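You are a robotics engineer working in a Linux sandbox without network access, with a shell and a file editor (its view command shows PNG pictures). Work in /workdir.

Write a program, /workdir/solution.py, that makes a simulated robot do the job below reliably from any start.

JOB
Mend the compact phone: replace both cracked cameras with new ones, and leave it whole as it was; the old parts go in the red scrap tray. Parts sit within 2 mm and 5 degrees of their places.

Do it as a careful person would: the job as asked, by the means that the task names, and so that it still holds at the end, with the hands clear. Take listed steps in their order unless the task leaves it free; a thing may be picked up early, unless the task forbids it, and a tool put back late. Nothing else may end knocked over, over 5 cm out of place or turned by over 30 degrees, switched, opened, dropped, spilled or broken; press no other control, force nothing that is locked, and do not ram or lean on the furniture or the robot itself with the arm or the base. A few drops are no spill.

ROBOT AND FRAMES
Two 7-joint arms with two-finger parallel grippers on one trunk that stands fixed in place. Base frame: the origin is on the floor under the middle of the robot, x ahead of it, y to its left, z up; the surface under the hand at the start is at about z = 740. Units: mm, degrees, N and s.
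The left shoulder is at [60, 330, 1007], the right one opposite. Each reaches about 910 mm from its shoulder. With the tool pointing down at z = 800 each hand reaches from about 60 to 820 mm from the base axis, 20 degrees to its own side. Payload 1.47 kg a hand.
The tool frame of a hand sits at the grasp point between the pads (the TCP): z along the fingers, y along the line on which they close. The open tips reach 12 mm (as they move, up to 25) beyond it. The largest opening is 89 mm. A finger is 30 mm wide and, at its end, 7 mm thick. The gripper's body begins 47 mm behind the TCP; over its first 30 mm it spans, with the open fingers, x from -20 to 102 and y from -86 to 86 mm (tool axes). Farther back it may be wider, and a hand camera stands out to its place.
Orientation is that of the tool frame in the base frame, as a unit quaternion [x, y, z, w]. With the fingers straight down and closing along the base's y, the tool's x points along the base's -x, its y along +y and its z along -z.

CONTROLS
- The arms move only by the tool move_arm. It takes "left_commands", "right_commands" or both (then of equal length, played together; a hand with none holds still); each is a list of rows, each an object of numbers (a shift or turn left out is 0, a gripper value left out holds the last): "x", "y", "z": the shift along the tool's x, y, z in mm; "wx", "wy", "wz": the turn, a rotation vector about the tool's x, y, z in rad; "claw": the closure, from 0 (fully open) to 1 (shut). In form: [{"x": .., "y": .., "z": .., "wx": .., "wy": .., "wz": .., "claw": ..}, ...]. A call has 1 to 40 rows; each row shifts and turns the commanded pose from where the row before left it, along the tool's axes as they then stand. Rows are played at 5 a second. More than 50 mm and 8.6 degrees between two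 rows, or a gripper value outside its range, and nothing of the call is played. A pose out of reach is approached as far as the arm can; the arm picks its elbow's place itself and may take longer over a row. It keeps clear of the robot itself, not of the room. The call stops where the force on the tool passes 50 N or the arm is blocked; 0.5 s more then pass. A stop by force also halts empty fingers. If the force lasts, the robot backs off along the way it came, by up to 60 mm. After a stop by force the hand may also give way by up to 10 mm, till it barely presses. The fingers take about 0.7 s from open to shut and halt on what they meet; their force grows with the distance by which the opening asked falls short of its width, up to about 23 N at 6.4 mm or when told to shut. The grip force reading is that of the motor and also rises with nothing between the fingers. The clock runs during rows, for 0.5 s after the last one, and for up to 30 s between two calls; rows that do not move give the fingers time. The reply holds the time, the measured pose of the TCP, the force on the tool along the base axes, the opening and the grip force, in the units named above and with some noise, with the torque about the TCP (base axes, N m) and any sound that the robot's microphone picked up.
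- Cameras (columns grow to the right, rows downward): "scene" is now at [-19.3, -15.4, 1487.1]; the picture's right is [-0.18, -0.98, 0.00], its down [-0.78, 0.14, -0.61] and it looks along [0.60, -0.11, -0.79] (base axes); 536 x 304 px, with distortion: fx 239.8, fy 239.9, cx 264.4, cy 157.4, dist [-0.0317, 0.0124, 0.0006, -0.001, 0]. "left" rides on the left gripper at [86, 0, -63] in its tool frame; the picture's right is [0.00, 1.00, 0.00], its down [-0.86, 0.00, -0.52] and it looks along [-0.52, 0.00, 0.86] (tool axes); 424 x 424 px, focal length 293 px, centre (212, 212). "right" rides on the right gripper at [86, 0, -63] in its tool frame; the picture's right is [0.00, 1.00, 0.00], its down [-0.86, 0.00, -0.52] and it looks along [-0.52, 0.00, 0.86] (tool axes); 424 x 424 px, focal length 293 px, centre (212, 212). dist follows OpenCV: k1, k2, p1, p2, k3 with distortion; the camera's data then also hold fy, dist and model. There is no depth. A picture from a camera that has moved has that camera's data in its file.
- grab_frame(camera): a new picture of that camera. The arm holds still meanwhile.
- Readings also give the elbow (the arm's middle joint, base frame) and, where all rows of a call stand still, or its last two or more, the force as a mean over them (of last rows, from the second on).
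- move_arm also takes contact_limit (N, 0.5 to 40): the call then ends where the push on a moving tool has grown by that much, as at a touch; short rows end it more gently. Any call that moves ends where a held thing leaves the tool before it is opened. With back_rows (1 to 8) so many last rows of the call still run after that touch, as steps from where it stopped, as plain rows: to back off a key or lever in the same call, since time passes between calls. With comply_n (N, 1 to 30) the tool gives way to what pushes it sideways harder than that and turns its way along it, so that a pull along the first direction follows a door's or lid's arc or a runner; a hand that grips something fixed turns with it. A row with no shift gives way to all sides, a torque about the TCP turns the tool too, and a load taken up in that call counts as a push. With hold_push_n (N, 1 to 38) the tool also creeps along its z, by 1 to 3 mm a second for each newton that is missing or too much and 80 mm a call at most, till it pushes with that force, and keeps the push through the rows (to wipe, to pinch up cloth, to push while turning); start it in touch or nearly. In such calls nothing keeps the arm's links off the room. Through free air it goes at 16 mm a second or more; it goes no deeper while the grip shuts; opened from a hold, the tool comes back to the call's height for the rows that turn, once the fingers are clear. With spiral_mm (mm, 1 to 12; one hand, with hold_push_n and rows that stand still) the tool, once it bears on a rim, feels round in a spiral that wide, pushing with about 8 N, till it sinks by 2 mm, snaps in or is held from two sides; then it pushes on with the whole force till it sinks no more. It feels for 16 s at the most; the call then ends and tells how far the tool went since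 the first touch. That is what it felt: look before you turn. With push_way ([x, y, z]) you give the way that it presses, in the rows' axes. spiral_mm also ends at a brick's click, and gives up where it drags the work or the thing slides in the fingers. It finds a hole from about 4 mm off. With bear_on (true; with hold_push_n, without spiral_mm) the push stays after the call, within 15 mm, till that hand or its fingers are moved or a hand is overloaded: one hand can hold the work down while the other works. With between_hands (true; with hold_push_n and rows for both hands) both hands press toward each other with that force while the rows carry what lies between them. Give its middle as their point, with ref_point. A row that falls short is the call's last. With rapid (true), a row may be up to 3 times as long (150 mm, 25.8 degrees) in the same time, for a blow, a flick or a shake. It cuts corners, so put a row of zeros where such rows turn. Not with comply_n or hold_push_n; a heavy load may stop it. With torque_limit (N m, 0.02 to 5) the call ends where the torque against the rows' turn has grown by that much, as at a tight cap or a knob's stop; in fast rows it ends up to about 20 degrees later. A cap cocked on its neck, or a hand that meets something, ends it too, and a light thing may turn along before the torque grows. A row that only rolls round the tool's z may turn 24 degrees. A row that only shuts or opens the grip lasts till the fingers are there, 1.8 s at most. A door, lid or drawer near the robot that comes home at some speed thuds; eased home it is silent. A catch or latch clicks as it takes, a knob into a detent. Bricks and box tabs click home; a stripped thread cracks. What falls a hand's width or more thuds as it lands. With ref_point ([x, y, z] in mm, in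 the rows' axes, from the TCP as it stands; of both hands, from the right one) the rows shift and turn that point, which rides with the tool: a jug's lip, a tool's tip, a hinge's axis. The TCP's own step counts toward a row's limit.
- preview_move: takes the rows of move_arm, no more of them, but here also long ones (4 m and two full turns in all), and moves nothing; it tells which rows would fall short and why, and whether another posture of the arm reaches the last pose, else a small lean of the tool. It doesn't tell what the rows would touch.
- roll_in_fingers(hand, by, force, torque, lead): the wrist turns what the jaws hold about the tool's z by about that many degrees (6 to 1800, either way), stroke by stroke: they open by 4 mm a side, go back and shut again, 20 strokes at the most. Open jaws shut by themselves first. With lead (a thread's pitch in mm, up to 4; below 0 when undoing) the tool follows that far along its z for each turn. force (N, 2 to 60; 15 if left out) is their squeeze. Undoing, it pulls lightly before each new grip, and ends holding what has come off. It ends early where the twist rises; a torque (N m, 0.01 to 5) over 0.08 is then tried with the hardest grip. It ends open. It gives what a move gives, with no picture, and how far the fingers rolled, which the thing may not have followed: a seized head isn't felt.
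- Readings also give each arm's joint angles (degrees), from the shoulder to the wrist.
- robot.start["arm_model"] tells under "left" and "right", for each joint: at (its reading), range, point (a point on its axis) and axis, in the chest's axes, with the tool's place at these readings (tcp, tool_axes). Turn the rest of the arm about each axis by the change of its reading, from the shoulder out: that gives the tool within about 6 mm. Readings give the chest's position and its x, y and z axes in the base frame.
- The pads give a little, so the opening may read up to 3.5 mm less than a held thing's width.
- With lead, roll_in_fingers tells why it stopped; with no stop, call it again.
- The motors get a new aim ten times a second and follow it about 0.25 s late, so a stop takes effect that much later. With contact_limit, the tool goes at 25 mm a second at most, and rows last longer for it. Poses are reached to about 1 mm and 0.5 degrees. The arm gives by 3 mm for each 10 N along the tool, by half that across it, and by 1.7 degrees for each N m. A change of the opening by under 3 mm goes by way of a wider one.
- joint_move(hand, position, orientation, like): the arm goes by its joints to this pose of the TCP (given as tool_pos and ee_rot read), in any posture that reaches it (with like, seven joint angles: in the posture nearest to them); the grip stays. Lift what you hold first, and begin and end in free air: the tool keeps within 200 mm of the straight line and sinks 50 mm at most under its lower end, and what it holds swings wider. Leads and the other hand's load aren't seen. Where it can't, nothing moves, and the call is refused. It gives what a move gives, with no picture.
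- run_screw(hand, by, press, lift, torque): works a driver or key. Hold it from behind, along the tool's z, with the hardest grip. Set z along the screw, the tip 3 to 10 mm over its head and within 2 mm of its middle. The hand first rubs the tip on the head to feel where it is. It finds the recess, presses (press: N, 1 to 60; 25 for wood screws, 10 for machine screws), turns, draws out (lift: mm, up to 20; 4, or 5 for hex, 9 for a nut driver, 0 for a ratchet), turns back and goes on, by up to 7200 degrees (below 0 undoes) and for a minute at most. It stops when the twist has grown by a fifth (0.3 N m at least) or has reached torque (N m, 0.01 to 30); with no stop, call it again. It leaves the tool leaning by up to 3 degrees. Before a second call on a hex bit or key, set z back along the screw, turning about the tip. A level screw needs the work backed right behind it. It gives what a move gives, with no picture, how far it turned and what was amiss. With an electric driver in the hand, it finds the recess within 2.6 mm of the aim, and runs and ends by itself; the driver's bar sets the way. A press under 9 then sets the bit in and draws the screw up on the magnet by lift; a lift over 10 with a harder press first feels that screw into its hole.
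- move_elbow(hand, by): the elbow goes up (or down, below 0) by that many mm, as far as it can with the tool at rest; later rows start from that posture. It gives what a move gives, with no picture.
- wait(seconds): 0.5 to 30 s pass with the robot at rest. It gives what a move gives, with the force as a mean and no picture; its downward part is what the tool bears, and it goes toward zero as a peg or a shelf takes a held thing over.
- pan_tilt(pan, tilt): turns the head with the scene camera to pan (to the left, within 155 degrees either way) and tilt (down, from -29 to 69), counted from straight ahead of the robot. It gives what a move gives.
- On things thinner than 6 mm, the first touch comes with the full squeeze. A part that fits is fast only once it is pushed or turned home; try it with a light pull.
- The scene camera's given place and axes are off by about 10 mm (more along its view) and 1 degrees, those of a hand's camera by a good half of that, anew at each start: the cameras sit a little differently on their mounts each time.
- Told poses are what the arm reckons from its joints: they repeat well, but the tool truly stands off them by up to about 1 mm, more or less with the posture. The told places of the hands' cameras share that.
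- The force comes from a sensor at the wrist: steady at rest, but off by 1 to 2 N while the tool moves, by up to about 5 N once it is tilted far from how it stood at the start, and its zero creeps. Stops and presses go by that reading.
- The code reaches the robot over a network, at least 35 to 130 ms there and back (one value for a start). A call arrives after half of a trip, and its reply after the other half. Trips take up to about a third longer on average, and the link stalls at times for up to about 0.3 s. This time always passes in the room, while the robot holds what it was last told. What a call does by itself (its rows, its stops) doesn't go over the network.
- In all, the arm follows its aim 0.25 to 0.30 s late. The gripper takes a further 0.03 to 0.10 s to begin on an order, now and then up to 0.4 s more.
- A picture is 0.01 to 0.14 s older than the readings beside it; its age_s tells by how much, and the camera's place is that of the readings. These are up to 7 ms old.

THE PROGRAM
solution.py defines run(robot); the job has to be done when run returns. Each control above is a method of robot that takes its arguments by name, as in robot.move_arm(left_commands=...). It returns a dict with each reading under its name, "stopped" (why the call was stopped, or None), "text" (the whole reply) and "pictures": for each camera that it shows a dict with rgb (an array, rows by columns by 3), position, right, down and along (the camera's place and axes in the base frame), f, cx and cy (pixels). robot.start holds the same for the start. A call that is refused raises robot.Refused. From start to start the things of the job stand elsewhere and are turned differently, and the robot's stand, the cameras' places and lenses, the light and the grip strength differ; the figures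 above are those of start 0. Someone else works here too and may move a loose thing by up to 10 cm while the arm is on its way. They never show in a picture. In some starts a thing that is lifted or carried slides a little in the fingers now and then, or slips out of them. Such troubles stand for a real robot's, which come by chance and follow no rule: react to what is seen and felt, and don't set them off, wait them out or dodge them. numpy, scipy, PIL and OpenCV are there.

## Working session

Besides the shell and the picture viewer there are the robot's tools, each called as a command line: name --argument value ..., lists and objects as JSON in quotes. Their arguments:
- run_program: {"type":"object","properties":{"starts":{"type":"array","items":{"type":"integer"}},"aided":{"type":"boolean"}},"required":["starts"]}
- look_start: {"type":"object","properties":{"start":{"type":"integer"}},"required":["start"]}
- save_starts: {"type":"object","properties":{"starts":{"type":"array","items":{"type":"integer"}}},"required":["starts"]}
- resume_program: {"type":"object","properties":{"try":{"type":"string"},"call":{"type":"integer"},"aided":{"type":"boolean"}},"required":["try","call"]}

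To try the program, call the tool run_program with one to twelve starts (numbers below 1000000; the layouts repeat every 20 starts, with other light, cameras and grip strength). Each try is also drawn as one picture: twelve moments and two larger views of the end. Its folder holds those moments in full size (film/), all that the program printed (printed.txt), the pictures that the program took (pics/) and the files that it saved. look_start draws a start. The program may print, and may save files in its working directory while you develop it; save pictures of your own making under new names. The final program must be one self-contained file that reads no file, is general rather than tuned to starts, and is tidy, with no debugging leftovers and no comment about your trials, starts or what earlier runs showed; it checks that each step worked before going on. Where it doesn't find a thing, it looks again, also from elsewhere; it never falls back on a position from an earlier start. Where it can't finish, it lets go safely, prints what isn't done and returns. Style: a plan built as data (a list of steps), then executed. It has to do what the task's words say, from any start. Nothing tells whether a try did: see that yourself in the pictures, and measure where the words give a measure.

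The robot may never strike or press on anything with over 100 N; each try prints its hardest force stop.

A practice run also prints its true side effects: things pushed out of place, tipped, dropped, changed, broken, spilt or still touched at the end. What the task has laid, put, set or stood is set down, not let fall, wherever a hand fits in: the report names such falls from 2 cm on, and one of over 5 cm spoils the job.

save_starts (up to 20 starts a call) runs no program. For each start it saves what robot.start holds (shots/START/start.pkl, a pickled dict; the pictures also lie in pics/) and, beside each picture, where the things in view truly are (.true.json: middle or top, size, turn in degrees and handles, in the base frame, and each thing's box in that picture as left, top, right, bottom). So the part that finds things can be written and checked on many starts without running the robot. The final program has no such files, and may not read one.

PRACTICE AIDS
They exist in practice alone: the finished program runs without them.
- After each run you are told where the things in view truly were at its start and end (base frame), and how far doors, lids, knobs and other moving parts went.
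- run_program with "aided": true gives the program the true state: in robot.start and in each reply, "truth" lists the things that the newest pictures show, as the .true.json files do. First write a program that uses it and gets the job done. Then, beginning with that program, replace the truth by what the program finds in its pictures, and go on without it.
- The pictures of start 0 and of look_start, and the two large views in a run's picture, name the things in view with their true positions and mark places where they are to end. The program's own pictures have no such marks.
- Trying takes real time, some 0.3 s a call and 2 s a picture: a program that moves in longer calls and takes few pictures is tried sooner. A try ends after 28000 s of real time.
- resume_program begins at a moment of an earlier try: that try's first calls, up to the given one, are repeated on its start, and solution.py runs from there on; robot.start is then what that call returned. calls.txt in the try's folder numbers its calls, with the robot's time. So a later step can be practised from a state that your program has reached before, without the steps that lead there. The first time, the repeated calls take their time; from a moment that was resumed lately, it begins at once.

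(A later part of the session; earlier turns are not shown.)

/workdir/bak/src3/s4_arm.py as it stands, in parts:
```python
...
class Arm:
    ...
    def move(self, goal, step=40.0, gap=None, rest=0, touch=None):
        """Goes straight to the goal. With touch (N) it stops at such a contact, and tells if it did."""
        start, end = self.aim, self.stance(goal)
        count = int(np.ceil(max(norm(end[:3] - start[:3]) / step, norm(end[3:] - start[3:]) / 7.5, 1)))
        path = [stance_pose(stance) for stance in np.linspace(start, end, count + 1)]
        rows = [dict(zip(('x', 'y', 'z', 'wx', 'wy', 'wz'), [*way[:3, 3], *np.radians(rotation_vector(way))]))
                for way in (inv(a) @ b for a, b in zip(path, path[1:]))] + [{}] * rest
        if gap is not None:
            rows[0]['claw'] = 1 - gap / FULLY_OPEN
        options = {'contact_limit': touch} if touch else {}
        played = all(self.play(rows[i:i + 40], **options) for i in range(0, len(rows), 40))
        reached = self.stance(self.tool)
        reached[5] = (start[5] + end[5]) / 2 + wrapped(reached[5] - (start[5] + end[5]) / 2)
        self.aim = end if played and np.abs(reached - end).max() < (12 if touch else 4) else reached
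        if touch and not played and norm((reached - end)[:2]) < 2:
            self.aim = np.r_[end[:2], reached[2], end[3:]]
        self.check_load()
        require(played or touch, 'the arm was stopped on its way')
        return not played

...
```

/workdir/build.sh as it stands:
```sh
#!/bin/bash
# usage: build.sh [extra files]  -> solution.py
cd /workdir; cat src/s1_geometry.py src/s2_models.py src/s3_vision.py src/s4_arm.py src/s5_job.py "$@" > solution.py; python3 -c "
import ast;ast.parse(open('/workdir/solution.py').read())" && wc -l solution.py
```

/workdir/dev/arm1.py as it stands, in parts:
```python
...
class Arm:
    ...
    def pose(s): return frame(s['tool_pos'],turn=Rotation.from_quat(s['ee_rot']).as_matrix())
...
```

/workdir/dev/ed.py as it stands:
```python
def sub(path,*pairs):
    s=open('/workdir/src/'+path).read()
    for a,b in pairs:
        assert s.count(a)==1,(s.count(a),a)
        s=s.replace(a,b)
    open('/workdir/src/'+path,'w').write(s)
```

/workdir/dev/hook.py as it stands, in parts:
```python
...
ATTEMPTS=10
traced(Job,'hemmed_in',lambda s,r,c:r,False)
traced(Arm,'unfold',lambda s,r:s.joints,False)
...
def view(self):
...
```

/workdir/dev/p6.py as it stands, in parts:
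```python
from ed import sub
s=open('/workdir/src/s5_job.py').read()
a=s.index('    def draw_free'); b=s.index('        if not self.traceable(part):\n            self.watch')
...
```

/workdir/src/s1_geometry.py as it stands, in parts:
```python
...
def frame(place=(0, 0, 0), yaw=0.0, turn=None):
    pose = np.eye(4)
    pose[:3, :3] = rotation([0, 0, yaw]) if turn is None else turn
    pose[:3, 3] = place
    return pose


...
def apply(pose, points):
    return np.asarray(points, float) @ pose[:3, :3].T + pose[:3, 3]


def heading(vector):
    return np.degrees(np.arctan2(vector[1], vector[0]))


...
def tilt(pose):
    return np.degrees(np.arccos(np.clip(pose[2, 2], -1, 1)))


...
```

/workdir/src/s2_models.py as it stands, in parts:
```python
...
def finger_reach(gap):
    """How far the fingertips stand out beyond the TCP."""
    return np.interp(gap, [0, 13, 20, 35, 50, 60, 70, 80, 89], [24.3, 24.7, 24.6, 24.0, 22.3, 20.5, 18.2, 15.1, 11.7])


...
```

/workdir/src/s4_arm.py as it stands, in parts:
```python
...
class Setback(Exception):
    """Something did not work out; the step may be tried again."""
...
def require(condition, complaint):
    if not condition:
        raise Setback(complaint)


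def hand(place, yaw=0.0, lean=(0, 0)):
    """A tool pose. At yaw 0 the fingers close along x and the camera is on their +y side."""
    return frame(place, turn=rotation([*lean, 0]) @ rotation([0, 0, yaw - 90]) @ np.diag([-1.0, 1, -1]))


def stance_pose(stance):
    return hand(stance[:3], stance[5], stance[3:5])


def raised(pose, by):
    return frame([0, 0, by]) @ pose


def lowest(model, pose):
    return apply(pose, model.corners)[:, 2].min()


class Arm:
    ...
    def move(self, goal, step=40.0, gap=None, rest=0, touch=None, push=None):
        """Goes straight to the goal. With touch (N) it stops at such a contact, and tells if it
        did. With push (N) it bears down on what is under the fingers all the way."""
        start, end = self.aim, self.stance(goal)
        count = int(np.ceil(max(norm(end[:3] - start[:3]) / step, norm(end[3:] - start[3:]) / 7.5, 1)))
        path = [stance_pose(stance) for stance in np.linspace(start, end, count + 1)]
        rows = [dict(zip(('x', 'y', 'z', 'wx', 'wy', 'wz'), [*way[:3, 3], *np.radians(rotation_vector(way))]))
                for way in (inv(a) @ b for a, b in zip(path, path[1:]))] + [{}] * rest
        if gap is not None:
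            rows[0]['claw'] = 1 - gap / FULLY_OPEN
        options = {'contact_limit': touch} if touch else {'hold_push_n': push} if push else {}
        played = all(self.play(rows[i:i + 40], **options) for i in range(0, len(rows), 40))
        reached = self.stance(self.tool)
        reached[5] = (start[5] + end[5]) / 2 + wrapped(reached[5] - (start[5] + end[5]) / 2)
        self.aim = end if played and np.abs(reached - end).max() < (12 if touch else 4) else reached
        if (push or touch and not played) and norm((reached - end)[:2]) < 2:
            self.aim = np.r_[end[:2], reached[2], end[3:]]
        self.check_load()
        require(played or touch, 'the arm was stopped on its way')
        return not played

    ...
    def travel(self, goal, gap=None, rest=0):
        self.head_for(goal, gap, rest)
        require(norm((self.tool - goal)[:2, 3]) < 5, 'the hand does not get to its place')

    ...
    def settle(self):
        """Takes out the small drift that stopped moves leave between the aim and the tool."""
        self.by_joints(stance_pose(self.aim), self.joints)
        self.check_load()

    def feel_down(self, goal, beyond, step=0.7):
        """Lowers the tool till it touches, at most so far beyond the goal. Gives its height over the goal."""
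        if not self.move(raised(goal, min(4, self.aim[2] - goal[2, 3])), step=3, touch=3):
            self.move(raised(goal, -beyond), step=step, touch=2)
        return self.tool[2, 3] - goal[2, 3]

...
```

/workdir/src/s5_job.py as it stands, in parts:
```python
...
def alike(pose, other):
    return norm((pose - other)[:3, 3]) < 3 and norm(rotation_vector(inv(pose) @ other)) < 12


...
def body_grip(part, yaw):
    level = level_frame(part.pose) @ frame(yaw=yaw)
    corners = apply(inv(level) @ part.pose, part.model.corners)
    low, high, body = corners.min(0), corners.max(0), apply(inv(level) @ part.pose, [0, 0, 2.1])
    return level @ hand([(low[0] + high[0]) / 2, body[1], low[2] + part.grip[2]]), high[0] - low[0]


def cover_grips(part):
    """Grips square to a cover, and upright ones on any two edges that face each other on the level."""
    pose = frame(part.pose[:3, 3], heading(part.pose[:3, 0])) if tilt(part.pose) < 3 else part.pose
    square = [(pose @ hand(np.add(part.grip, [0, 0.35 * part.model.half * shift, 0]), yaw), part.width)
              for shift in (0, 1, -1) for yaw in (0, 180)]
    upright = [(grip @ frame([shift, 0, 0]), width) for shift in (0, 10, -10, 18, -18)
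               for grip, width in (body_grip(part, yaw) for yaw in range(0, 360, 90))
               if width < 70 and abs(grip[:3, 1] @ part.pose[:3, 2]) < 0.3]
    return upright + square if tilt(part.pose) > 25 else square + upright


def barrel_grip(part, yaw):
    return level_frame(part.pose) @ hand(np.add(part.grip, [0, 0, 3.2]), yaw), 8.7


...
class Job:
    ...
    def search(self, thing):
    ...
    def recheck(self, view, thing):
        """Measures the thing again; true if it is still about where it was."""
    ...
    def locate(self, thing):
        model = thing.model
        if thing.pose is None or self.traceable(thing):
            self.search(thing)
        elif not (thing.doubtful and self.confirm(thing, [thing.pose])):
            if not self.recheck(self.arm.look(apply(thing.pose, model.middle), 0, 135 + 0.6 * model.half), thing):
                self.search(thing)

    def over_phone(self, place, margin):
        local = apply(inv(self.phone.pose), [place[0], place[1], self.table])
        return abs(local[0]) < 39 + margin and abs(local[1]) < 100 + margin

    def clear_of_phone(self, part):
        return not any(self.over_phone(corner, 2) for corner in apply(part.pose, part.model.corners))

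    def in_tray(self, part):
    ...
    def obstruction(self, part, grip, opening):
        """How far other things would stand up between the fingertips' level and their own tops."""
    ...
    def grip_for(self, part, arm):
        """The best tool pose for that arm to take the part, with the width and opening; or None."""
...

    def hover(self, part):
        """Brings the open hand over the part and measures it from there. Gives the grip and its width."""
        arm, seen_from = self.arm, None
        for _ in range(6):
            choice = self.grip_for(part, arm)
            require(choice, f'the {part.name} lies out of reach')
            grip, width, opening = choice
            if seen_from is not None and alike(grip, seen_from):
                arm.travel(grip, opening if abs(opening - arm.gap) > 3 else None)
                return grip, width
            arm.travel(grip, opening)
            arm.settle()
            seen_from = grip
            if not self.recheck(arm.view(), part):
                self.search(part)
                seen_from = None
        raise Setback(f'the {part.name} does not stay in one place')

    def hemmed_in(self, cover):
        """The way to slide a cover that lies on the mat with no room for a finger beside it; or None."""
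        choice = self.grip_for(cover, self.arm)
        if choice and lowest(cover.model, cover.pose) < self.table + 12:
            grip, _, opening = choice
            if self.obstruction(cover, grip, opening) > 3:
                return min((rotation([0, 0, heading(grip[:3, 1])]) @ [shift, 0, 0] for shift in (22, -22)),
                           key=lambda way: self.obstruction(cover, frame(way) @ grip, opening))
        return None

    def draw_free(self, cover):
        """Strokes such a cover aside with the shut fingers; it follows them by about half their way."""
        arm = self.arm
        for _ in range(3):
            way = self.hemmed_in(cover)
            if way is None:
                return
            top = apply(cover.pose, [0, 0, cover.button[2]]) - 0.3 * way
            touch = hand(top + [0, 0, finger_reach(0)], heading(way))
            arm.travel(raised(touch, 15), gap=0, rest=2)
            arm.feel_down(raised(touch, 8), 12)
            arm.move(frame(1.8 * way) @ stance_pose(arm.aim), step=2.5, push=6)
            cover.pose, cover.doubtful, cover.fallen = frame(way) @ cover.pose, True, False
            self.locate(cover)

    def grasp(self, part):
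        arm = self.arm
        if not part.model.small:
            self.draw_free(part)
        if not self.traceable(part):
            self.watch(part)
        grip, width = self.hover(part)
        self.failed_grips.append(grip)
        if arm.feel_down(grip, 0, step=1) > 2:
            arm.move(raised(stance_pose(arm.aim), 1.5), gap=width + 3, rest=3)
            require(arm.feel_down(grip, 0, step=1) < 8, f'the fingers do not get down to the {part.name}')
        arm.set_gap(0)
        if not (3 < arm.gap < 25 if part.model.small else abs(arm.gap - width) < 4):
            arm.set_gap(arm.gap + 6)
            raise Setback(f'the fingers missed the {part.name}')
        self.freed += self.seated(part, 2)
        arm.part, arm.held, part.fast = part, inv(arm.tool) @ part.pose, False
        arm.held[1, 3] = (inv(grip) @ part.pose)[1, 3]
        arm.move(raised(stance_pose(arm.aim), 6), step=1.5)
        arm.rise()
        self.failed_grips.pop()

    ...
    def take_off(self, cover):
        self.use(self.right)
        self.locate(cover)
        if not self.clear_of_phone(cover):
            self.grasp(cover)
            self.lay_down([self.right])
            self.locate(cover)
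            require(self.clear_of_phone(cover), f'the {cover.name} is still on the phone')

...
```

```bash
cd /workdir; grep -A10 'DROP ant' runs/037_start11/trace.txt | cut -c1-170; echo; grep -A36 'DROP antenna' runs/037_start12/trace.txt | grep -v sightings| cut -c1-130; echo;  grep -A400 'DROP back' runs/037_start1/trace.txt | grep -E 'hemmed|\* back|\* ant|feel|PRINT|set_gap|heard'| cut -c1-110 | head -90
```

```text
   99   PRINT DROP antenna cover (-31, -30, 40) T(598.9 -80.3 829.9 y90.0 t179.9)
   99 PRINT take off the antenna cover: the antenna cover slipped out of the fingers
   99 take_off antenna cover
   99  search antenna cover
  101      * antenna cover (561.0, -85.0, 750.0) -86.0 163
  106   sightings -> antenna cover v23 [[0.07 T(559.6 -63.3 745.4 y0.9 t0.0)] [0.07 T(559.5 -63.2 745.7 y0.7 t0.0)]]
  106   sightings -> antenna cover v24 [[0.13 T(606.5 -54.9 768.9 y-128.3 t0.0)] [0.09 T(611.2 -58.0 764.1 y-124.3 t0.0)]]
  106   inspect -> antenna cover at [562.2 -84.1 746.3]: [0.08 T(609.0 -55.7 766.2 y-128.1 t0.0)]
  118   sightings -> antenna cover v25 [[0.21 T(644.3 -89.2 764.1 y-90.0 t0.0)] [0.16 T(637.2 -98.8 748.6 y-91.0 t0.0)]]
  118   sightings -> antenna cover v26 [[0.30 T(654.8 -96.6 745.9 y-89.8 t0.0)] [0.22 T(641.6 -91.3 766.0 y-89.4 t0.0)]]
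  118   inspect -> antenna cover at [630.3 -88.2 772.3]: [0.17 T(645.0 -90.7 761.1 y-89.9 t0.0)]

   91   PRINT DROP antenna cover (-36, -50, 40) T(544.4 -149.6 830.1 y90.2 t179.8)
   91 PRINT take off the antenna cover: the antenna cover slipped out of the fingers
   91 take_off antenna cover
   91  search antenna cover
   93      * antenna cover (543.0, -165.0, 758.0) -92.0 44
   97   inspect -> antenna cover at [ 563.  -143.5  771.8]: [0.95 T(544.6 -164.1 756.9 y-2.2 t44.2)]
   97   confirm -> antenna cover True -1.00 T(544.6 -164.1 756.9 y-2.2 t44.2)
   97  grasp antenna cover
   97   hemmed_in -> [22.  -0.8  0. ]
  114   feel_down -> -10.79 xy [-0.4 -0.2] F [-0.2, -0.1, 0.6] gap 0.0
  118   ~ heard: pop F [-43.7, -2.5, 13.2] z 788.0
  121      * antenna cover (571.0, -171.0, 769.0) -71.0 23
  121      * cracked camera (577.0, -151.0, 773.0) -53.0 157
  124   inspect -> antenna cover at [ 566.6 -165.   756.9]: [0.94 T(571.2 -169.4 767.0 y14.4 t23.3)]
  124   confirm -> antenna cover True -1.00 T(571.2 -169.4 767.0 y14.4 t23.3)
  124   hemmed_in -> None
  134   recheck -> antenna cover v25 True 0.97 T(571.2 -169.6 766.8 y14.4 t23.3)
  138   feel_down -> 0.50 xy [-0.3  0.2] F [0.1, 0.1, -0.1] gap 53.9
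  140   set_gap -> 45.8 F [0.0, 0.1, 0.1]
  142  lay_down [right]
  149   feel_down -> 0.75 xy [ 0.1 -0.2] F [0.1, -0.1, 0.2] gap 45.8
  150   set_gap -> 58.4 F [0.2, -0.1, 0.0]
  152     * antenna cover (484.0, -226.0, 742.0) -90.0 0
  152     * cracked camera (577.0, -150.0, 772.0) -51.0 180
  152  recheck -> antenna cover v26 True 0.95 T(484.7 -225.8 740.0 y-0.1 t0.0)
  152 PRINT take off the antenna cover: other parts were heard to come loose
  152 take_off back cover
  157  inspect -> back cover at [ 478.1 -119.3  739.7]: [0.94 T(478.1 -119.5 739.8 y-0.0 t0.0)]
  157  confirm -> back cover True -1.00 T(478.1 -119.5 739.8 y-0.0 t0.0)
  157 take_off antenna cover
  160  recheck -> antenna cover v29 True 0.93 T(484.5 -225.7 740.1 y-0.2 t0.0)
  160 scrap cracked camera

   65   PRINT DROP back cover (-52, -30, 42) T(577.3 -135.7 829.8 y90.0 t179.7)
   65 PRINT take off the back cover: the back cover slipped out of the fingers
   67      * antenna cover (630.0, -141.0, 770.0) -90.0 0
   67      * back cover (568.0, -132.0, 750.0) -93.0 10
   72   hemmed_in -> [-22.   1.   0.]
   91   feel_down -> -5.93 xy [ 0.2 -0.1] F [0.0, 0.2, 1.0] gap 0.0
  102      * back cover (567.0, -132.0, 750.0) -92.0 10
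  104   hemmed_in -> [-22.    0.9   0. ]
  120   feel_down -> -5.99 xy [-1.   0.4] F [-0.2, 0.1, 1.1] gap 0.0
  131      * back cover (566.0, -132.0, 750.0) -92.0 10
  134   hemmed_in -> [-22.    0.6   0. ]
  149   feel_down -> -6.13 xy [-1.3 -0. ] F [-0.1, 0.0, 1.2] gap 0.0
  160      * back cover (564.0, -132.0, 750.0) -91.0 10
  178   feel_down -> 12.13 xy [-0.3  0.1] F [-0.3, -0.1, 1.2] gap 74.9
  181   feel_down -> 9.23 xy [-1.   0.2] F [-1.7, -0.2, -0.7] gap 62.3
  181 PRINT take off the back cover: the fingers do not get down to the back cover
  186   hemmed_in -> [-22.    0.2   0. ]
  202   feel_down -> -5.77 xy [0.2 0.8] F [-0.1, 0.3, 0.8] gap 0.0
  213      * back cover (564.0, -132.0, 750.0) -90.0 10
  216   hemmed_in -> [-22.    0.1   0. ]
  230   feel_down -> -5.93 xy [-0.4  0.6] F [-0.1, 0.2, 0.9] gap 0.0
  241      * back cover (563.0, -132.0, 750.0) -90.0 10
  244   hemmed_in -> [-22.   -0.1   0. ]
  259   feel_down -> -6.04 xy [-0.7  0.5] F [-0.2, 0.2, 1.0] gap 0.0
  270      * back cover (562.0, -132.0, 750.0) -90.0 10
  288   feel_down -> 10.03 xy [-0.2 -0.2] F [-0.6, -0.1, 1.7] gap 75.2
  291   feel_down -> 6.03 xy [-0.  -0.2] F [-0.8, 0.1, 0.8] gap 62.9
  293   set_gap -> 0.0 F [-1.1, -0.2, 7.6]
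  295   set_gap -> 3.6 F [-1.1, -0.1, 3.3]
  295 PRINT take off the back cover: the fingers missed the back cover
  304   hemmed_in -> [-22.   -0.1   0. ]
  322   feel_down -> -5.86 xy [-0.2 -0.7] F [0.0, 0.3, 1.0] gap 0.0
  335   hemmed_in -> [-22.    0.1   0. ]
  350   feel_down -> -6.13 xy [ 0.6 -0. ] F [0.0, 0.2, 0.6] gap 0.0
  361      * back cover (563.0, -133.0, 750.0) -90.0 10
  364   hemmed_in -> [-22.    0.1   0. ]
  379   feel_down -> -5.61 xy [-0.1 -0.9] F [0.0, 0.2, 0.8] gap 0.0
  404   feel_down -> 9.91 xy [-0.1  0.1] F [-0.9, -0.4, 1.3] gap 75.6
  408   feel_down -> 5.11 xy [-0.   0.1] F [-1.7, 0.3, 1.2] gap 63.3
  409   set_gap -> 0.0 F [-2.6, 0.3, 7.9]
  411   set_gap -> 5.5 F [0.8, -0.1, 2.7]
  411 PRINT take off the back cover: the fingers missed the back cover
  414     * back cover (568.0, -133.0, 750.0) -89.0 11
  416   hemmed_in -> [-22.   -0.3   0. ]
  432   feel_down -> -5.78 xy [-0. -0.] F [0.1, 0.0, 1.2] gap 0.0
  443      * back cover (567.0, -133.0, 750.0) -89.0 10
  446   hemmed_in -> [-22.   -0.5   0. ]
  462   feel_down -> -6.00 xy [-0.5 -0. ] F [0.2, 0.1, 1.0] gap 0.0
  473      * back cover (565.0, -133.0, 750.0) -90.0 10
  476   hemmed_in -> [-22.   -0.2   0. ]
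  491   feel_down -> -5.69 xy [-1.   0.2] F [0.1, -0.3, 1.0] gap 0.0
  520   feel_down -> 13.13 xy [ 0.2 -0.3] F [-0.9, -0.4, 1.8] gap 74.9
  522   feel_down -> 13.03 xy [0.1 0.3] F [-0.9, -0.3, 1.1] gap 62.9
  522 PRINT take off the back cover: the fingers do not get down to the back cover
  532   hemmed_in -> [-22.   -0.2   0. ]
  548   feel_down -> -5.76 xy [0.2 0. ] F [-0.1, -0.3, 0.7] gap 0.0
  558      * back cover (564.0, -133.0, 750.0) -90.0 10
  561   hemmed_in -> [-22.   -0.1   0. ]
  576   feel_down -> -5.82 xy [0.7 0.5] F [-0.1, -0.5, 1.0] gap 0.0
  590   hemmed_in -> [-22.   -0.1   0. ]
  605   feel_down -> -5.87 xy [ 0.7 -0.4] F [-0.1, -0.4, 0.8] gap 0.0
  616      * back cover (562.0, -133.0, 750.0) -90.0 10
  630   feel_down -> 9.98 xy [-0.4  0.2] F [-0.2, -0.6, 1.3] gap 74.9
  634   feel_down -> 4.98 xy [-0.2  0.4] F [-0.1, -0.4, 0.8] gap 62.9
  635   set_gap -> 0.0 F [0.5, -0.3, 1.1]
  637   set_gap -> 5.5 F [0.6, -0.6, 2.9]
  637 PRINT take off the back cover: the fingers missed the back cover
  639     * back cover (560.0, -133.0, 745.0) -90.0 0
  642   hemmed_in -> [-22.    0.1   0. ]
  659   feel_down -> -7.89 xy [-0.3 -0.3] F [0.1, -0.4, 0.9] gap 0.0
  670      * back cover (540.0, -132.0, 745.0) -90.0 0
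  673   hemmed_in -> None
  685   feel_down -> -0.42 xy [ 0.5 -0.2] F [0.1, -0.3, 0.3] gap 74.9
  687   set_gap -> 60.0 F [0.2, -0.2, 0.3]
  696   feel_down -> 0.08 xy [0.4 0.1] F [0.2, -0.3, 0.7] gap 60.0
  698   set_gap -> 72.0 F [0.2, -0.2, 0.4]
  700     * back cover (526.0, -132.0, 745.0) -90.0 0
  705   hemmed_in -> None
  715   feel_down -> -0.34 xy [0.2 0.1] F [0.4, -0.3, 0.6] gap 54.0
  716   set_gap -> 46.0 F [0.4, -0.3, 0.6]
  718   ~ heard: pop F [0.3, -0.1, 0.1] z 796.9
  722   set_gap -> 54.3 F [0.2, -0.2, 0.3]
  724   set_gap -> 0.0 F [0.2, -0.1, 0.4]
  724   PRINT DROP antenna cover (-10, -75, 40) T(619.7 -175.8 828.6 y90.1 t180.0)
  724 PRINT take off the antenna cover: the antenna cover slipped out of the fingers
  726      * antenna cover (600.0, -186.0, 756.0) -70.0 36
  731   hemmed_in -> None
  762 PRINT take off the antenna cover: the antenna cover does not stay in one place
  769   hemmed_in -> None
  786   feel_down -> -0.09 xy [-0.   0.2] F [0.2, -0.4, 0.4] gap 48.8
```

```bash
cd /workdir/dev; cat > p7.py <<'E'
from ed import sub
s=open('/workdir/src/s5_job.py').read()
a=s.index('    def hemmed_in'); b=s.index('    def grasp(self')
sub('s5_job.py',
(s[a:b],'''    def hemmed_in(self, cover):
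        """If a cover lies on the mat with no room for a finger beside it: the shift that would free it."""
        choice = self.grip_for(cover, self.arm)
        if choice and lowest(cover.model, cover.pose) < self.table + 12 and tilt(cover.pose) < 25:
            grip, _, opening = choice
            if self.obstruction(cover, grip, opening) > 3:
                ways = [frame(shift * cover.pose[:3, 0] * [1, 1, 0]) for shift in (22, -22)]
                return min(ways, key=lambda way: (not self.clear_of_phone(cover.model, way @ cover.pose),
                                                  self.obstruction(cover, way @ grip, opening)))
        return None

    def draw_free(self, cover):
        """Strokes such a cover aside with the shut fingers; it follows them by about half their way."""
        arm = self.arm
        for _ in range(3):
            way = self.hemmed_in(cover)
            if way is None:
                return
            top = cover.pose @ hand([0, 0, cover.button[2] + finger_reach(0)])
            arm.travel(raised(top, 10), gap=0, rest=2)
            arm.feel_down(top, 4)
            arm.move(frame(1.6 * way[:3, 3]) @ stance_pose(arm.aim), step=2.5, push=6)
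            cover.pose, cover.doubtful, cover.fallen = way @ cover.pose, True, False
            self.locate(cover)

'''),
('''    def clear_of_phone(self, part):
        return not any(self.over_phone(corner, 2) for corner in apply(part.pose, part.model.corners))
''','''    def clear_of_phone(self, model, pose):
        return not any(self.over_phone(corner, 2) for corner in apply(pose, model.corners))
'''),
('if not self.clear_of_phone(cover):','if not self.clear_of_phone(cover.model, cover.pose):'),
('require(self.clear_of_phone(cover), ','require(self.clear_of_phone(cover.model, cover.pose), '))
sub('s4_arm.py',
('''        if (push or touch and not played) and norm((reached - end)[:2]) < 2:
''','''        if touch and not played and norm((reached - end)[:2]) < 2:
'''),
('''        self.aim = end if played and np.abs(reached - end).max() < (12 if touch else 4) else reached
''','''        self.aim = end if played and not push and np.abs(reached - end).max() < (12 if touch else 4) else reached
'''))
E
python3 p7.py; grep -A32 'DROP ant' ../runs/037_start1/trace.txt | cut -c1-150 | grep -v sightings
sed -i 's/lambda s,r,c:r,False/lambda s,r,c:show(r),False/' hook.py; cd ..; ./build.sh dev/hook.py dev/x5.py
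```

```text
  724   PRINT DROP antenna cover (-10, -75, 40) T(619.7 -175.8 828.6 y90.1 t180.0)
  724 PRINT take off the antenna cover: the antenna cover slipped out of the fingers
  724 take_off antenna cover
  724  search antenna cover
  726      * antenna cover (600.0, -186.0, 756.0) -70.0 36
  731   inspect -> antenna cover at [ 617.8 -153.7  771.4]: [0.96 T(600.2 -186.1 753.7 y18.2 t35.7)]
  731   confirm -> antenna cover True -1.00 T(600.2 -186.1 753.7 y18.2 t35.7)
  731  grasp antenna cover
  731   hemmed_in -> None
  740   recheck -> antenna cover v81 True 0.97 T(599.5 -185.8 753.6 y18.2 t35.7)
  745   recheck -> antenna cover v82 True 0.97 T(600.3 -185.9 753.8 y18.3 t35.7)
  749   recheck -> antenna cover v83 True 0.97 T(599.5 -185.6 753.7 y18.5 t35.8)
  753   recheck -> antenna cover v84 True 0.97 T(600.6 -185.8 753.7 y18.2 t35.8)
  758   recheck -> antenna cover v85 True 0.96 T(599.8 -185.6 753.6 y18.3 t35.8)
  762   recheck -> antenna cover v86 True 0.97 T(600.5 -185.9 753.6 y18.2 t35.8)
  762 PRINT take off the antenna cover: the antenna cover does not stay in one place
  762 take_off antenna cover
  762  search antenna cover
  769   inspect -> antenna cover at [ 617.9 -153.8  771.4]: [0.94 T(600.0 -185.4 754.8 y18.0 t36.0)]
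  769   confirm -> antenna cover True -1.00 T(600.0 -185.4 754.8 y18.0 t36.0)
  769  grasp antenna cover
  769   hemmed_in -> None
  781   recheck -> antenna cover v90 True 0.91 T(600.3 -185.7 754.6 y17.9 t36.0)
  786   feel_down -> -0.09 xy [-0.   0.2] F [0.2, -0.4, 0.4] gap 48.8
  788   set_gap -> 40.1 F [0.1, -0.4, 0.4]
  791  lay_down [right]
  797   feel_down -> 1.54 xy [ 0.3 -0.2] F [0.3, -0.4, 1.1] gap 40.1
  798   set_gap -> 57.6 F [0.1, -0.5, 0.3]
  803     * antenna cover (548.0, -242.0, 742.0) -89.0 0
1440 solution.py
```

run_program --starts '[12,1,21,32]' --aided true

```text
start 12: the program ran to its end; ended at 370 s after 281 calls; force stops 0; side effects: none; picture: runs/038_start12/film.png
truly, at the start (base frame, mm): fresh camera middle [486.0, -322.0, 755.0], turned -81.0 degrees; fresh camera middle [536.0, -315.0, 755.0], turned -81.0 degrees; back cover middle [580.0, -100.0, 771.0], turned -90.0 degrees; cracked camera middle [567.0, -147.0, 771.0], turned -90.0 degrees; cracked camera middle [593.0, -147.0, 771.0], turned -90.0 degrees; mend scrap top [630.0, 135.0, 744.0], turned -90.0 degrees; red scrap tray middle [630.0, 135.0, 750.0], turned -90.0 degrees; spares board middle [512.0, -323.0, 745.0], turned -81.0 degrees; screen window middle [570.0, 378.0, 752.0], turned -90.0 degrees; front cover middle [488.0, 410.0, 749.0], turned -90.0 degrees; fascia parts board middle [560.0, 410.0, 745.0], turned -90.0 degrees
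truly, at the end (base frame, mm): back cover middle [580.0, -100.0, 771.0], turned -90.0 degrees; cracked camera middle [600.0, 117.0, 748.0], turned -90.0 degrees; cracked camera middle [604.0, 151.0, 748.0], turned -139.0 degrees; mend scrap top [630.0, 135.0, 744.0], turned -90.0 degrees; front cover middle [488.0, 410.0, 749.0], turned -90.0 degrees; spares board middle [512.0, -323.0, 745.0], turned -81.0 degrees; number keypad middle [570.0, 446.0, 754.0], turned -90.0 degrees; screen window middle [570.0, 378.0, 752.0], turned -90.0 degrees; fascia parts board middle [560.0, 410.0, 745.0], turned -90.0 degrees; back shell middle [475.0, 615.0, 745.0], turned -90.0 degrees; small screen middle [645.0, 438.0, 753.0], turned -90.0 degrees
DROP antenna cover (-36, -50, 40)
take off the antenna cover: the antenna cover slipped out of the fingers
The phone is mended.
cpu 31 clock   370  pics 70

start 1: the program ran to its end; ended at 408 s after 292 calls; force stops 0; side effects: none; picture: runs/038_start1/film.png
truly, at the start (base frame, mm): fresh camera middle [618.0, -360.0, 755.0], turned -57.0 degrees; fresh camera middle [660.0, -333.0, 755.0], turned -57.0 degrees; back cover middle [630.0, -100.0, 771.0], turned -90.0 degrees; cracked camera middle [643.0, -147.0, 771.0], turned -90.0 degrees; mend scrap top [680.0, 135.0, 744.0], turned -90.0 degrees; red scrap tray middle [680.0, 135.0, 750.0], turned -90.0 degrees; spares board middle [641.0, -350.0, 745.0], turned -57.0 degrees; screen window middle [620.0, 378.0, 752.0], turned -90.0 degrees; front cover middle [538.0, 410.0, 749.0], turned -90.0 degrees; call keypad middle [695.0, 368.0, 754.0], turned -90.0 degrees; fascia parts board middle [610.0, 410.0, 745.0], turned -90.0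 degrees; number keypad middle [620.0, 446.0, 754.0], turned -90.0 degrees
truly, at the end (base frame, mm): back cover middle [630.0, -100.0, 771.0], turned -90.0 degrees; cracked camera middle [653.0, 150.0, 748.0], turned -141.0 degrees; mend scrap top [680.0, 135.0, 744.0], turned -90.0 degrees; front cover middle [538.0, 410.0, 749.0], turned -90.0 degrees; back shell middle [525.0, 615.0, 745.0], turned -90.0 degrees; number keypad middle [620.0, 446.0, 754.0], turned -90.0 degrees; screen window middle [620.0, 378.0, 752.0], turned -90.0 degrees; fascia parts board middle [610.0, 410.0, 745.0], turned -90.0 degrees; spares board middle [641.0, -350.0, 745.0], turned -57.0 degrees
DROP back cover (-52, -30, 42)
take off the back cover: the back cover slipped out of the fingers
DROP antenna cover (-10, -75, 40)
take off the antenna cover: the antenna cover slipped out of the fingers
The phone is mended.
cpu 51 clock   408  pics 77

start 21: the program ran to its end; ended at 554 s after 233 calls; force stops 0; side effects: none; picture: runs/038_start21/film.png
truly, at the start (base frame, mm): fresh camera middle [618.0, -360.0, 755.0], turned -57.0 degrees; fresh camera middle [660.0, -333.0, 755.0], turned -57.0 degrees; back cover middle [630.0, -100.0, 771.0], turned -90.0 degrees; cracked camera middle [617.0, -147.0, 771.0], turned -90.0 degrees; cracked camera middle [643.0, -147.0, 771.0], turned -90.0 degrees; mend scrap top [680.0, 135.0, 744.0], turned -90.0 degrees; spares board middle [641.0, -350.0, 745.0], turned -57.0 degrees
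truly, at the end (base frame, mm): antenna cover middle [567.0, -191.0, 748.0], turned -87.0 degrees; back cover middle [528.0, -132.0, 745.0], turned -90.0 degrees; mend scrap top [680.0, 135.0, 744.0], turned -90.0 degrees; red scrap tray middle [680.0, 135.0, 750.0], turned -90.0 degrees; screen window middle [620.0, 378.0, 752.0], turned -90.0 degrees; call keypad middle [695.0, 368.0, 754.0], turned -90.0 degrees; front cover middle [538.0, 410.0, 749.0], turned -90.0 degrees; fascia parts board middle [610.0, 410.0, 745.0], turned -90.0 degrees; number keypad middle [620.0, 446.0, 754.0], turned -90.0 degrees; small screen middle [695.0, 438.0, 753.0], turned -90.0 degrees; compact phone leaflet middle [951.0, 15.0, 873.0], turned -91.0 degrees; back shell middle [525.0, 615.0, 745.0], turned -90.0 degrees
DROP back cover (-52, -30, 42)
take off the back cover: the back cover slipped out of the fingers
DROP antenna cover (-10, -75, 40)
take off the antenna cover: the antenna cover slipped out of the fingers
take off the antenna cover: the fingers missed the antenna cover
^^^^^^^^^^^^^^^
RuntimeError: dev limit

cpu 236 clock   554  pics 77

start 32: the program ran to its end; ended at 535 s after 207 calls; force stops 2, the hardest at 52 N; side effects: none; picture: runs/038_start32/film.png
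truly, at the start (base frame, mm): fresh camera middle [486.0, -322.0, 755.0], turned -81.0 degrees; fresh camera middle [536.0, -315.0, 755.0], turned -81.0 degrees; back cover middle [580.0, -100.0, 771.0], turned -90.0 degrees; mend scrap top [630.0, 135.0, 744.0], turned -90.0 degrees; spares board middle [512.0, -323.0, 745.0], turned -81.0 degrees; red scrap tray middle [630.0, 135.0, 750.0], turned -90.0 degrees
truly, at the end (base frame, mm): grey battery middle [580.0, -92.0, 769.0], turned -90.0 degrees; fresh camera middle [486.0, -322.0, 755.0], turned -81.0 degrees; fresh camera middle [536.0, -315.0, 755.0], turned -81.0 degrees; antenna cover middle [545.0, -160.0, 758.0], turned -82.0 degrees; back cover middle [433.0, -159.0, 745.0], turned -60.0 degrees; mend scrap top [630.0, 135.0, 744.0], turned -90.0 degrees; spares board middle [512.0, -323.0, 745.0], turned -81.0 degrees; front cover middle [488.0, 410.0, 749.0], turned -90.0 degrees; number keypad middle [570.0, 446.0, 754.0], turned -90.0 degrees; screen window middle [570.0, 378.0, 752.0], turned -90.0 degrees; fascia parts board middle [560.0, 410.0, 745.0], turned -90.0 degrees; back shell middle [475.0, 615.0, 745.0], turned -90.0 degrees; small screen middle [645.0, 438.0, 753.0], turned -90.0 degrees; call keypad middle [645.0, 368.0, 754.0], turned -90.0 degrees
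DROP antenna cover (-36, -50, 40)
take off the antenna cover: the antenna cover slipped out of the fingers
take off the antenna cover: the fingers do not get down to the antenna cover
take off the antenna cover: the antenna cover does not stay in one place
take off the antenna cover: the fingers missed the antenna cover
take off the antenna cover: the arm was stopped on its way
take off the antenna cover: other parts were heard to come loose
^^^^^^^^^^^^^^^
RuntimeError: dev limit

cpu 236 clock   535  pics 78
```

```bash
cd /workdir; F='hemmed|\* back|\* ant|feel|PRINT|set_gap|heard|STOP|recheck'; grep -A400 'DROP back' runs/038_start1/trace.txt | grep -E "$F"| cut -c1-110 | head -12; echo; grep -A400 'DROP ant' runs/038_start21/trace.txt | grep -E "$F"| cut -c1-110 | head -14; echo;  grep -A400 'DROP ant' runs/038_start32/trace.txt | grep -E "$F"| cut -c1-150 | head -70
```

```text
   68   PRINT DROP back cover (-52, -30, 42) T(577.4 -135.3 828.9 y90.0 t180.0)
   68 PRINT take off the back cover: the back cover slipped out of the fingers
   70      * antenna cover (630.0, -141.0, 770.0) -90.0 0
   70      * back cover (572.0, -132.0, 757.0) -90.0 26
   74   hemmed_in -> None
   84   recheck -> back cover v18 True 0.90 T(573.3 -132.0 752.8 y-0.1 t26.2)
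   89   feel_down -> 0.87 xy [-0.2  0.1] F [0.4, 0.0, 0.5] gap 74.9
   91   set_gap -> 60.0 F [0.0, 0.1, 0.3]
  100   feel_down -> 0.87 xy [0.  0.7] F [0.0, -0.2, 0.2] gap 60.0
  101   set_gap -> 72.4 F [0.1, 0.0, 0.0]
  104     * back cover (528.0, -132.0, 745.0) -90.0 0
  104  recheck -> back cover v19 True 0.95 T(527.7 -132.5 739.2 y0.1 t0.0)

  124   PRINT DROP antenna cover (-10, -75, 40) T(620.1 -175.9 829.8 y89.9 t179.5)
  124 PRINT take off the antenna cover: the antenna cover slipped out of the fingers
  126      * antenna cover (599.0, -190.0, 755.0) -90.0 34
  183   hemmed_in -> None
  192   recheck -> antenna cover v34 True 0.97 T(600.9 -189.5 753.8 y-0.2 t35.0)
  196   feel_down -> 3.90 xy [ 0.1 -0.1] F [0.3, -0.4, 1.6] gap 53.6
  199   feel_down -> 3.10 xy [-0.2 -0.1] F [-0.3, -0.1, 0.4] gap 48.8
  201   set_gap -> 0.0 F [-0.7, -0.2, 3.1]
  202   set_gap -> 5.2 F [-0.7, -0.6, 3.4]
  202 PRINT take off the antenna cover: the fingers missed the antenna cover
  206      * antenna cover (602.0, -190.0, 756.0) -90.0 36
  210   hemmed_in -> None
  223   recheck -> antenna cover v38 True 0.98 T(603.2 -188.9 754.0 y0.3 t36.0)
  228   feel_down -> 3.97 xy [-0.7 -0.1] F [0.4, 0.1, 0.9] gap 54.0

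   95   PRINT DROP antenna cover (-36, -50, 40) T(544.5 -149.8 830.3 y89.9 t180.0)
   95 PRINT take off the antenna cover: the antenna cover slipped out of the fingers
   97      * antenna cover (547.0, -160.0, 760.0) -86.0 52
  101   hemmed_in -> None
  114   recheck -> antenna cover v22 True 0.68 T(549.2 -159.0 759.2 y3.4 t52.6)
  118   feel_down -> 7.95 xy [-0.1  0.2] F [-0.1, 0.1, 0.2] gap 47.7
  120   feel_down -> 8.75 xy [-0.   0.2] F [-0.3, 0.2, 0.4] gap 42.8
  120 PRINT take off the antenna cover: the fingers do not get down to the antenna cover
  130   hemmed_in -> None
  140   recheck -> antenna cover v26 True 0.72 T(547.3 -158.5 759.6 y4.2 t52.7)
  145   recheck -> antenna cover v27 False 0.06 T(547.3 -158.5 759.6 y4.2 t52.7)
  164   recheck -> antenna cover v31 True 0.81 T(547.8 -158.9 759.3 y4.1 t52.6)
  168   recheck -> antenna cover v32 False 0.45 T(547.8 -158.9 759.3 y4.1 t52.6)
  186   recheck -> antenna cover v36 True 0.87 T(548.1 -159.0 759.4 y3.8 t52.7)
  190   recheck -> antenna cover v37 False 0.39 T(548.1 -159.0 759.4 y3.8 t52.7)
  198 PRINT take off the antenna cover: the antenna cover does not stay in one place
  212   hemmed_in -> None
  221   recheck -> antenna cover v44 True 0.83 T(548.2 -158.8 759.5 y4.0 t52.8)
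  225   feel_down -> 9.03 xy [0.1 0.2] F [0.6, -1.9, -1.3] gap 54.0
  228   feel_down -> 5.53 xy [0.  0.1] F [1.2, -2.0, -1.2] gap 48.8
  230   set_gap -> 0.0 F [0.5, -2.3, -2.1]
  231   set_gap -> 5.5 F [0.4, -1.7, 0.7]
  231 PRINT take off the antenna cover: the fingers missed the antenna cover
  235      * back cover (477.0, -116.0, 745.0) -90.0 0
  239   hemmed_in -> None
  252   recheck -> antenna cover v48 True 0.90 T(548.6 -158.9 758.6 y3.3 t52.1)
  256   ~ STOP stopped (right hand): the force on the tool passed its limit at 50 N (the readings are from after the stop); the commanded pose is now 
  260   ~ heard: pop F [-3.4, -1.8, 2.1] z 764.0
  260   ~ STOP stopped in row 8 (right hand): the force on the tool passed its limit at 52 N (the readings are from after the stop); the commanded pos
  260 PRINT take off the antenna cover: the arm was stopped on its way
  260 PRINT take off the antenna cover: other parts were heard to come loose
  266     * antenna cover (545.0, -160.0, 758.0) -82.0 46
  266     * back cover (433.0, -159.0, 745.0) -60.0 0
  535 PRINT ^^^^^^^^^^^^^^^
```

```bash
cd /workdir/dev; cat > p8.py <<'E'
from ed import sub
s=open('/workdir/src/s5_job.py').read()
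a=s.index('def cover_grips'); b=s.index('def barrel_grip')
c=s.index('    def hover'); d=s.index('    def hemmed_in')
sub('s5_job.py',
(s[a:b],'''def edge_grips(part):
    """Upright grips on two edges of a cover that face each other on the level, at several places along them."""
    for along, shift, yaw in product((0, 8, -8, 15, -15), (0, 9, -9), range(0, 360, 90)):
        grip, width = body_grip(part, yaw)
        if width < 70 and abs(grip[:3, 1] @ part.pose[:3, 2]) < 0.3:
            point = part.pose[:3, 3] + along * np.cross(grip[:3, 1], part.pose[:3, 2])
            grip[:3, 3] = *point[:2], max(grip[2, 3], point[2] + finger_reach(width) - 5)
            yield grip @ frame([shift, 0, 0]), width


def cover_grips(part):
    pose = frame(part.pose[:3, 3], heading(part.pose[:3, 0])) if tilt(part.pose) < 3 else part.pose
    square = [(pose @ hand(np.add(part.grip, [0, 0.35 * part.model.half * shift, 0]), yaw), part.width)
              for shift in (0, 1, -1) for yaw in (0, 180) if tilt(pose) < 42]
    upright = list(edge_grips(part))
    return upright if upright and tilt(pose) > 20 else square + upright


'''),
(s[c:d],'''    def hover(self, part):
        """Brings the open hand over the part and measures it from there. Gives the grip and its width."""
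        arm = self.arm
        for _ in range(5):
            choice, expected = self.grip_for(part, arm), part.pose
            require(choice, f'the {part.name} lies out of reach')
            grip, width, opening = choice
            arm.travel(grip, opening)
            arm.settle()
            if not self.recheck(arm.view(), part):
                self.search(part)
            elif alike(part.pose, expected):
                grip = part.pose @ inv(expected) @ grip
                arm.travel(grip)
                return grip, width
        raise Setback(f'the {part.name} does not stay in one place')

'''))
E
python3 p8.py; cd ..; ./build.sh dev/hook.py dev/x5.py
```

```text
1446 solution.py
```

run_program --starts '[21,32,31,33,41,52]' --aided true

```text
start 21: the program ran to its end; ended at 411 s after 315 calls; force stops 0; side effects: none; picture: runs/039_start21/film.png
truly, at the start (base frame, mm): fresh camera middle [618.0, -360.0, 755.0], turned -57.0 degrees; fresh camera middle [660.0, -333.0, 755.0], turned -57.0 degrees; back cover middle [630.0, -100.0, 771.0], turned -90.0 degrees; cracked camera middle [617.0, -147.0, 771.0], turned -90.0 degrees; cracked camera middle [643.0, -147.0, 771.0], turned -90.0 degrees; mend scrap top [680.0, 135.0, 744.0], turned -90.0 degrees; spares board middle [641.0, -350.0, 745.0], turned -57.0 degrees
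truly, at the end (base frame, mm): back cover middle [630.0, -100.0, 771.0], turned -90.0 degrees; mend scrap top [680.0, 135.0, 744.0], turned -90.0 degrees; front cover middle [538.0, 410.0, 749.0], turned -90.0 degrees; back shell middle [525.0, 615.0, 745.0], turned -90.0 degrees; number keypad middle [620.0, 446.0, 754.0], turned -90.0 degrees; screen window middle [620.0, 378.0, 752.0], turned -90.0 degrees; fascia parts board middle [610.0, 410.0, 745.0], turned -90.0 degrees; spares board middle [641.0, -350.0, 745.0], turned -57.0 degrees
DROP back cover (-52, -30, 42)
take off the back cover: the back cover slipped out of the fingers
DROP antenna cover (-10, -75, 40)
take off the antenna cover: the antenna cover slipped out of the fingers
The phone is mended.
cpu 35 clock   411  pics 76

start 32: the program ran to its end; ended at 381 s after 293 calls; force stops 0; side effects: none; picture: runs/039_start32/film.png
truly, at the start (base frame, mm): fresh camera middle [486.0, -322.0, 755.0], turned -81.0 degrees; fresh camera middle [536.0, -315.0, 755.0], turned -81.0 degrees; back cover middle [580.0, -100.0, 771.0], turned -90.0 degrees; mend scrap top [630.0, 135.0, 744.0], turned -90.0 degrees; spares board middle [512.0, -323.0, 745.0], turned -81.0 degrees; red scrap tray middle [630.0, 135.0, 750.0], turned -90.0 degrees
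truly, at the end (base frame, mm): back cover middle [580.0, -100.0, 771.0], turned -90.0 degrees; mend scrap top [630.0, 135.0, 744.0], turned -90.0 degrees; front cover middle [488.0, 410.0, 749.0], turned -90.0 degrees; spares board middle [512.0, -323.0, 745.0], turned -81.0 degrees; number keypad middle [570.0, 446.0, 754.0], turned -90.0 degrees; screen window middle [570.0, 378.0, 752.0], turned -90.0 degrees; fascia parts board middle [560.0, 410.0, 745.0], turned -90.0 degrees; back shell middle [475.0, 615.0, 745.0], turned -90.0 degrees; small screen middle [645.0, 438.0, 753.0], turned -90.0 degrees; call keypad middle [645.0, 368.0, 754.0], turned -90.0 degrees
DROP antenna cover (-36, -50, 40)
take off the antenna cover: the antenna cover slipped out of the fingers
The phone is mended.
cpu 29 clock   381  pics 71

start 31: the program ran to its end; ended at 441 s after 137 calls; force stops 0; side effects: none; picture: runs/039_start31/film.png
truly, at the start (base frame, mm): fresh camera middle [544.0, -304.0, 755.0], turned -74.0 degrees; fresh camera middle [593.0, -290.0, 755.0], turned -74.0 degrees; back cover middle [630.0, -50.0, 771.0], turned -90.0 degrees; mend scrap top [680.0, 185.0, 744.0], turned -90.0 degrees; spares board middle [570.0, -302.0, 745.0], turned -74.0 degrees; red scrap tray middle [680.0, 185.0, 750.0], turned -90.0 degrees
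truly, at the end (base frame, mm): grey battery middle [630.0, -42.0, 769.0], turned -90.0 degrees; fresh camera middle [544.0, -304.0, 755.0], turned -74.0 degrees; fresh camera middle [593.0, -290.0, 755.0], turned -74.0 degrees; antenna cover middle [563.0, -83.0, 749.0], turned -90.0 degrees; back cover middle [528.0, -50.0, 745.0], turned -90.0 degrees; cracked camera middle [617.0, -97.0, 771.0], turned -90.0 degrees; cracked camera middle [643.0, -97.0, 771.0], turned -90.0 degrees; mend scrap top [680.0, 185.0, 744.0], turned -90.0 degrees; compact phone leaflet middle [832.0, -139.0, 873.0], turned -102.0 degrees; spares board middle [570.0, -302.0, 745.0], turned -74.0 degrees; red scrap tray middle [680.0, 185.0, 750.0], turned -90.0 degrees; front cover middle [538.0, 460.0, 749.0], turned -90.0 degrees; screen window middle [620.0, 428.0, 752.0], turned -90.0 degrees; number keypad middle [620.0, 496.0, 754.0], turned -90.0 degrees; fascia parts board middle [610.0, 460.0, 745.0], turned -90.0 degrees; back shell middle [525.0, 665.0, 745.0], turned -90.0 degrees
DROP antenna cover (-31, -30, 40)
take off the antenna cover: the antenna cover slipped out of the fingers
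take off the antenna cover: the antenna cover was not found
^^^^^^^^^^^^^^^
RuntimeError: dev limit

cpu 234 clock   441  pics 55

start 33: the program ran to its end; ended at 623 s after 424 calls; force stops 1, the hardest at 50 N; side effects: none; picture: runs/039_start33/film.png
truly, at the start (base frame, mm): fresh camera middle [461.0, -170.0, 755.0], turned -57.0 degrees; fresh camera middle [503.0, -143.0, 755.0], turned -57.0 degrees; back cover middle [580.0, -50.0, 771.0], turned -90.0 degrees; cracked camera middle [567.0, -97.0, 771.0], turned -90.0 degrees; cracked camera middle [593.0, -97.0, 771.0], turned -90.0 degrees; mend scrap top [630.0, 185.0, 744.0], turned -90.0 degrees; red scrap tray middle [630.0, 185.0, 750.0], turned -90.0 degrees; spares board middle [485.0, -161.0, 745.0], turned -57.0 degrees; screen window middle [570.0, 428.0, 752.0], turned -90.0 degrees; front cover middle [488.0, 460.0, 749.0], turned -90.0 degrees; call keypad middle [645.0, 418.0, 754.0], turned -90.0 degrees
truly, at the end (base frame, mm): grey battery middle [580.0, -42.0, 769.0], turned -90.0 degrees; antenna cover middle [510.0, 99.0, 742.0], turned -92.0 degrees; back cover middle [472.0, -8.0, 745.0], turned -91.0 degrees; cracked camera middle [603.0, 165.0, 748.0], turned -138.0 degrees; cracked camera middle [603.0, 201.0, 748.0], turned -135.0 degrees; mend scrap top [630.0, 185.0, 744.0], turned -90.0 degrees; front cover middle [488.0, 460.0, 749.0], turned -90.0 degrees; screen window middle [570.0, 428.0, 752.0], turned -90.0 degrees; number keypad middle [570.0, 496.0, 754.0], turned -90.0 degrees; fascia parts board middle [560.0, 460.0, 745.0], turned -90.0 degrees; back shell middle [475.0, 665.0, 745.0], turned -90.0 degrees; call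 keypad middle [645.0, 418.0, 754.0], turned -90.0 degrees; small screen middle [645.0, 488.0, 753.0], turned -90.0 degrees; spares board middle [482.0, -160.0, 745.0], turned -58.0 degrees
DROP back cover (-25, -60, 42)
take off the back cover: the back cover slipped out of the fingers
take off the back cover: the fingers do not get down to the back cover
take off the back cover: the fingers missed the back cover
DROP antenna cover (-44, -20, 40)
take off the antenna cover: the antenna cover slipped out of the fingers
fit the second new camera: the fingers missed the new camera
Not done: fit the second new camera; fit the antenna cover; fit the back cover; see that the first cracked camera is in the tray; see that the second cracked camera is in the tray
cpu 62 clock   623  pics 112

start 41: the program ran to its end; ended at 905 s after 593 calls; force stops 0; side effects: none; picture: runs/039_start41/film.png
truly, at the start (base frame, mm): fresh camera middle [618.0, -360.0, 755.0], turned -57.0 degrees; fresh camera middle [660.0, -333.0, 755.0], turned -57.0 degrees; back cover middle [630.0, -100.0, 771.0], turned -90.0 degrees; mend scrap top [680.0, 135.0, 744.0], turned -90.0 degrees
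truly, at the end (base frame, mm): back cover middle [630.0, -100.0, 771.0], turned -90.0 degrees; mend scrap top [680.0, 135.0, 744.0], turned -90.0 degrees; front cover middle [538.0, 410.0, 749.0], turned -90.0 degrees; back shell middle [525.0, 615.0, 745.0], turned -90.0 degrees; number keypad middle [620.0, 446.0, 754.0], turned -90.0 degrees; screen window middle [620.0, 378.0, 752.0], turned -90.0 degrees; fascia parts board middle [610.0, 410.0, 745.0], turned -90.0 degrees; spares board middle [641.0, -350.0, 745.0], turned -57.0 degrees
DROP back cover (-52, -30, 42)
take off the back cover: the back cover slipped out of the fingers
take off the back cover: the fingers missed the back cover
take off the back cover: the fingers do not get down to the back cover
DROP antenna cover (-10, -75, 40)
take off the antenna cover: the antenna cover slipped out of the fingers
take off the antenna cover: the fingers do not get down to the antenna cover
take off the antenna cover: other parts were heard to come loose
The phone is mended.
cpu 113 clock   905  pics 142

start 52: the program ran to its end; ended at 413 s after 300 calls; force stops 0; side effects: none; picture: runs/039_start52/film.png
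truly, at the start (base frame, mm): fresh camera middle [486.0, -322.0, 755.0], turned -81.0 degrees; fresh camera middle [536.0, -315.0, 755.0], turned -81.0 degrees; back cover middle [580.0, -100.0, 771.0], turned -90.0 degrees; cracked camera middle [567.0, -147.0, 771.0], turned -90.0 degrees; cracked camera middle [593.0, -147.0, 771.0], turned -90.0 degrees; mend scrap top [630.0, 135.0, 744.0], turned -90.0 degrees; spares board middle [512.0, -323.0, 745.0], turned -81.0 degrees; red scrap tray middle [630.0, 135.0, 750.0], turned -90.0 degrees
truly, at the end (base frame, mm): back cover middle [580.0, -100.0, 771.0], turned -90.0 degrees; mend scrap top [630.0, 135.0, 744.0], turned -90.0 degrees; front cover middle [488.0, 410.0, 749.0], turned -90.0 degrees; spares board middle [512.0, -323.0, 745.0], turned -81.0 degrees; number keypad middle [570.0, 446.0, 754.0], turned -90.0 degrees; screen window middle [570.0, 378.0, 752.0], turned -90.0 degrees; fascia parts board middle [560.0, 410.0, 745.0], turned -90.0 degrees; back shell middle [475.0, 615.0, 745.0], turned -90.0 degrees; small screen middle [645.0, 438.0, 753.0], turned -90.0 degrees; call keypad middle [645.0, 368.0, 754.0], turned -90.0 degrees
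DROP antenna cover (-36, -50, 40)
take off the antenna cover: the antenna cover slipped out of the fingers
The phone is mended.
cpu 37 clock   413  pics 75
```

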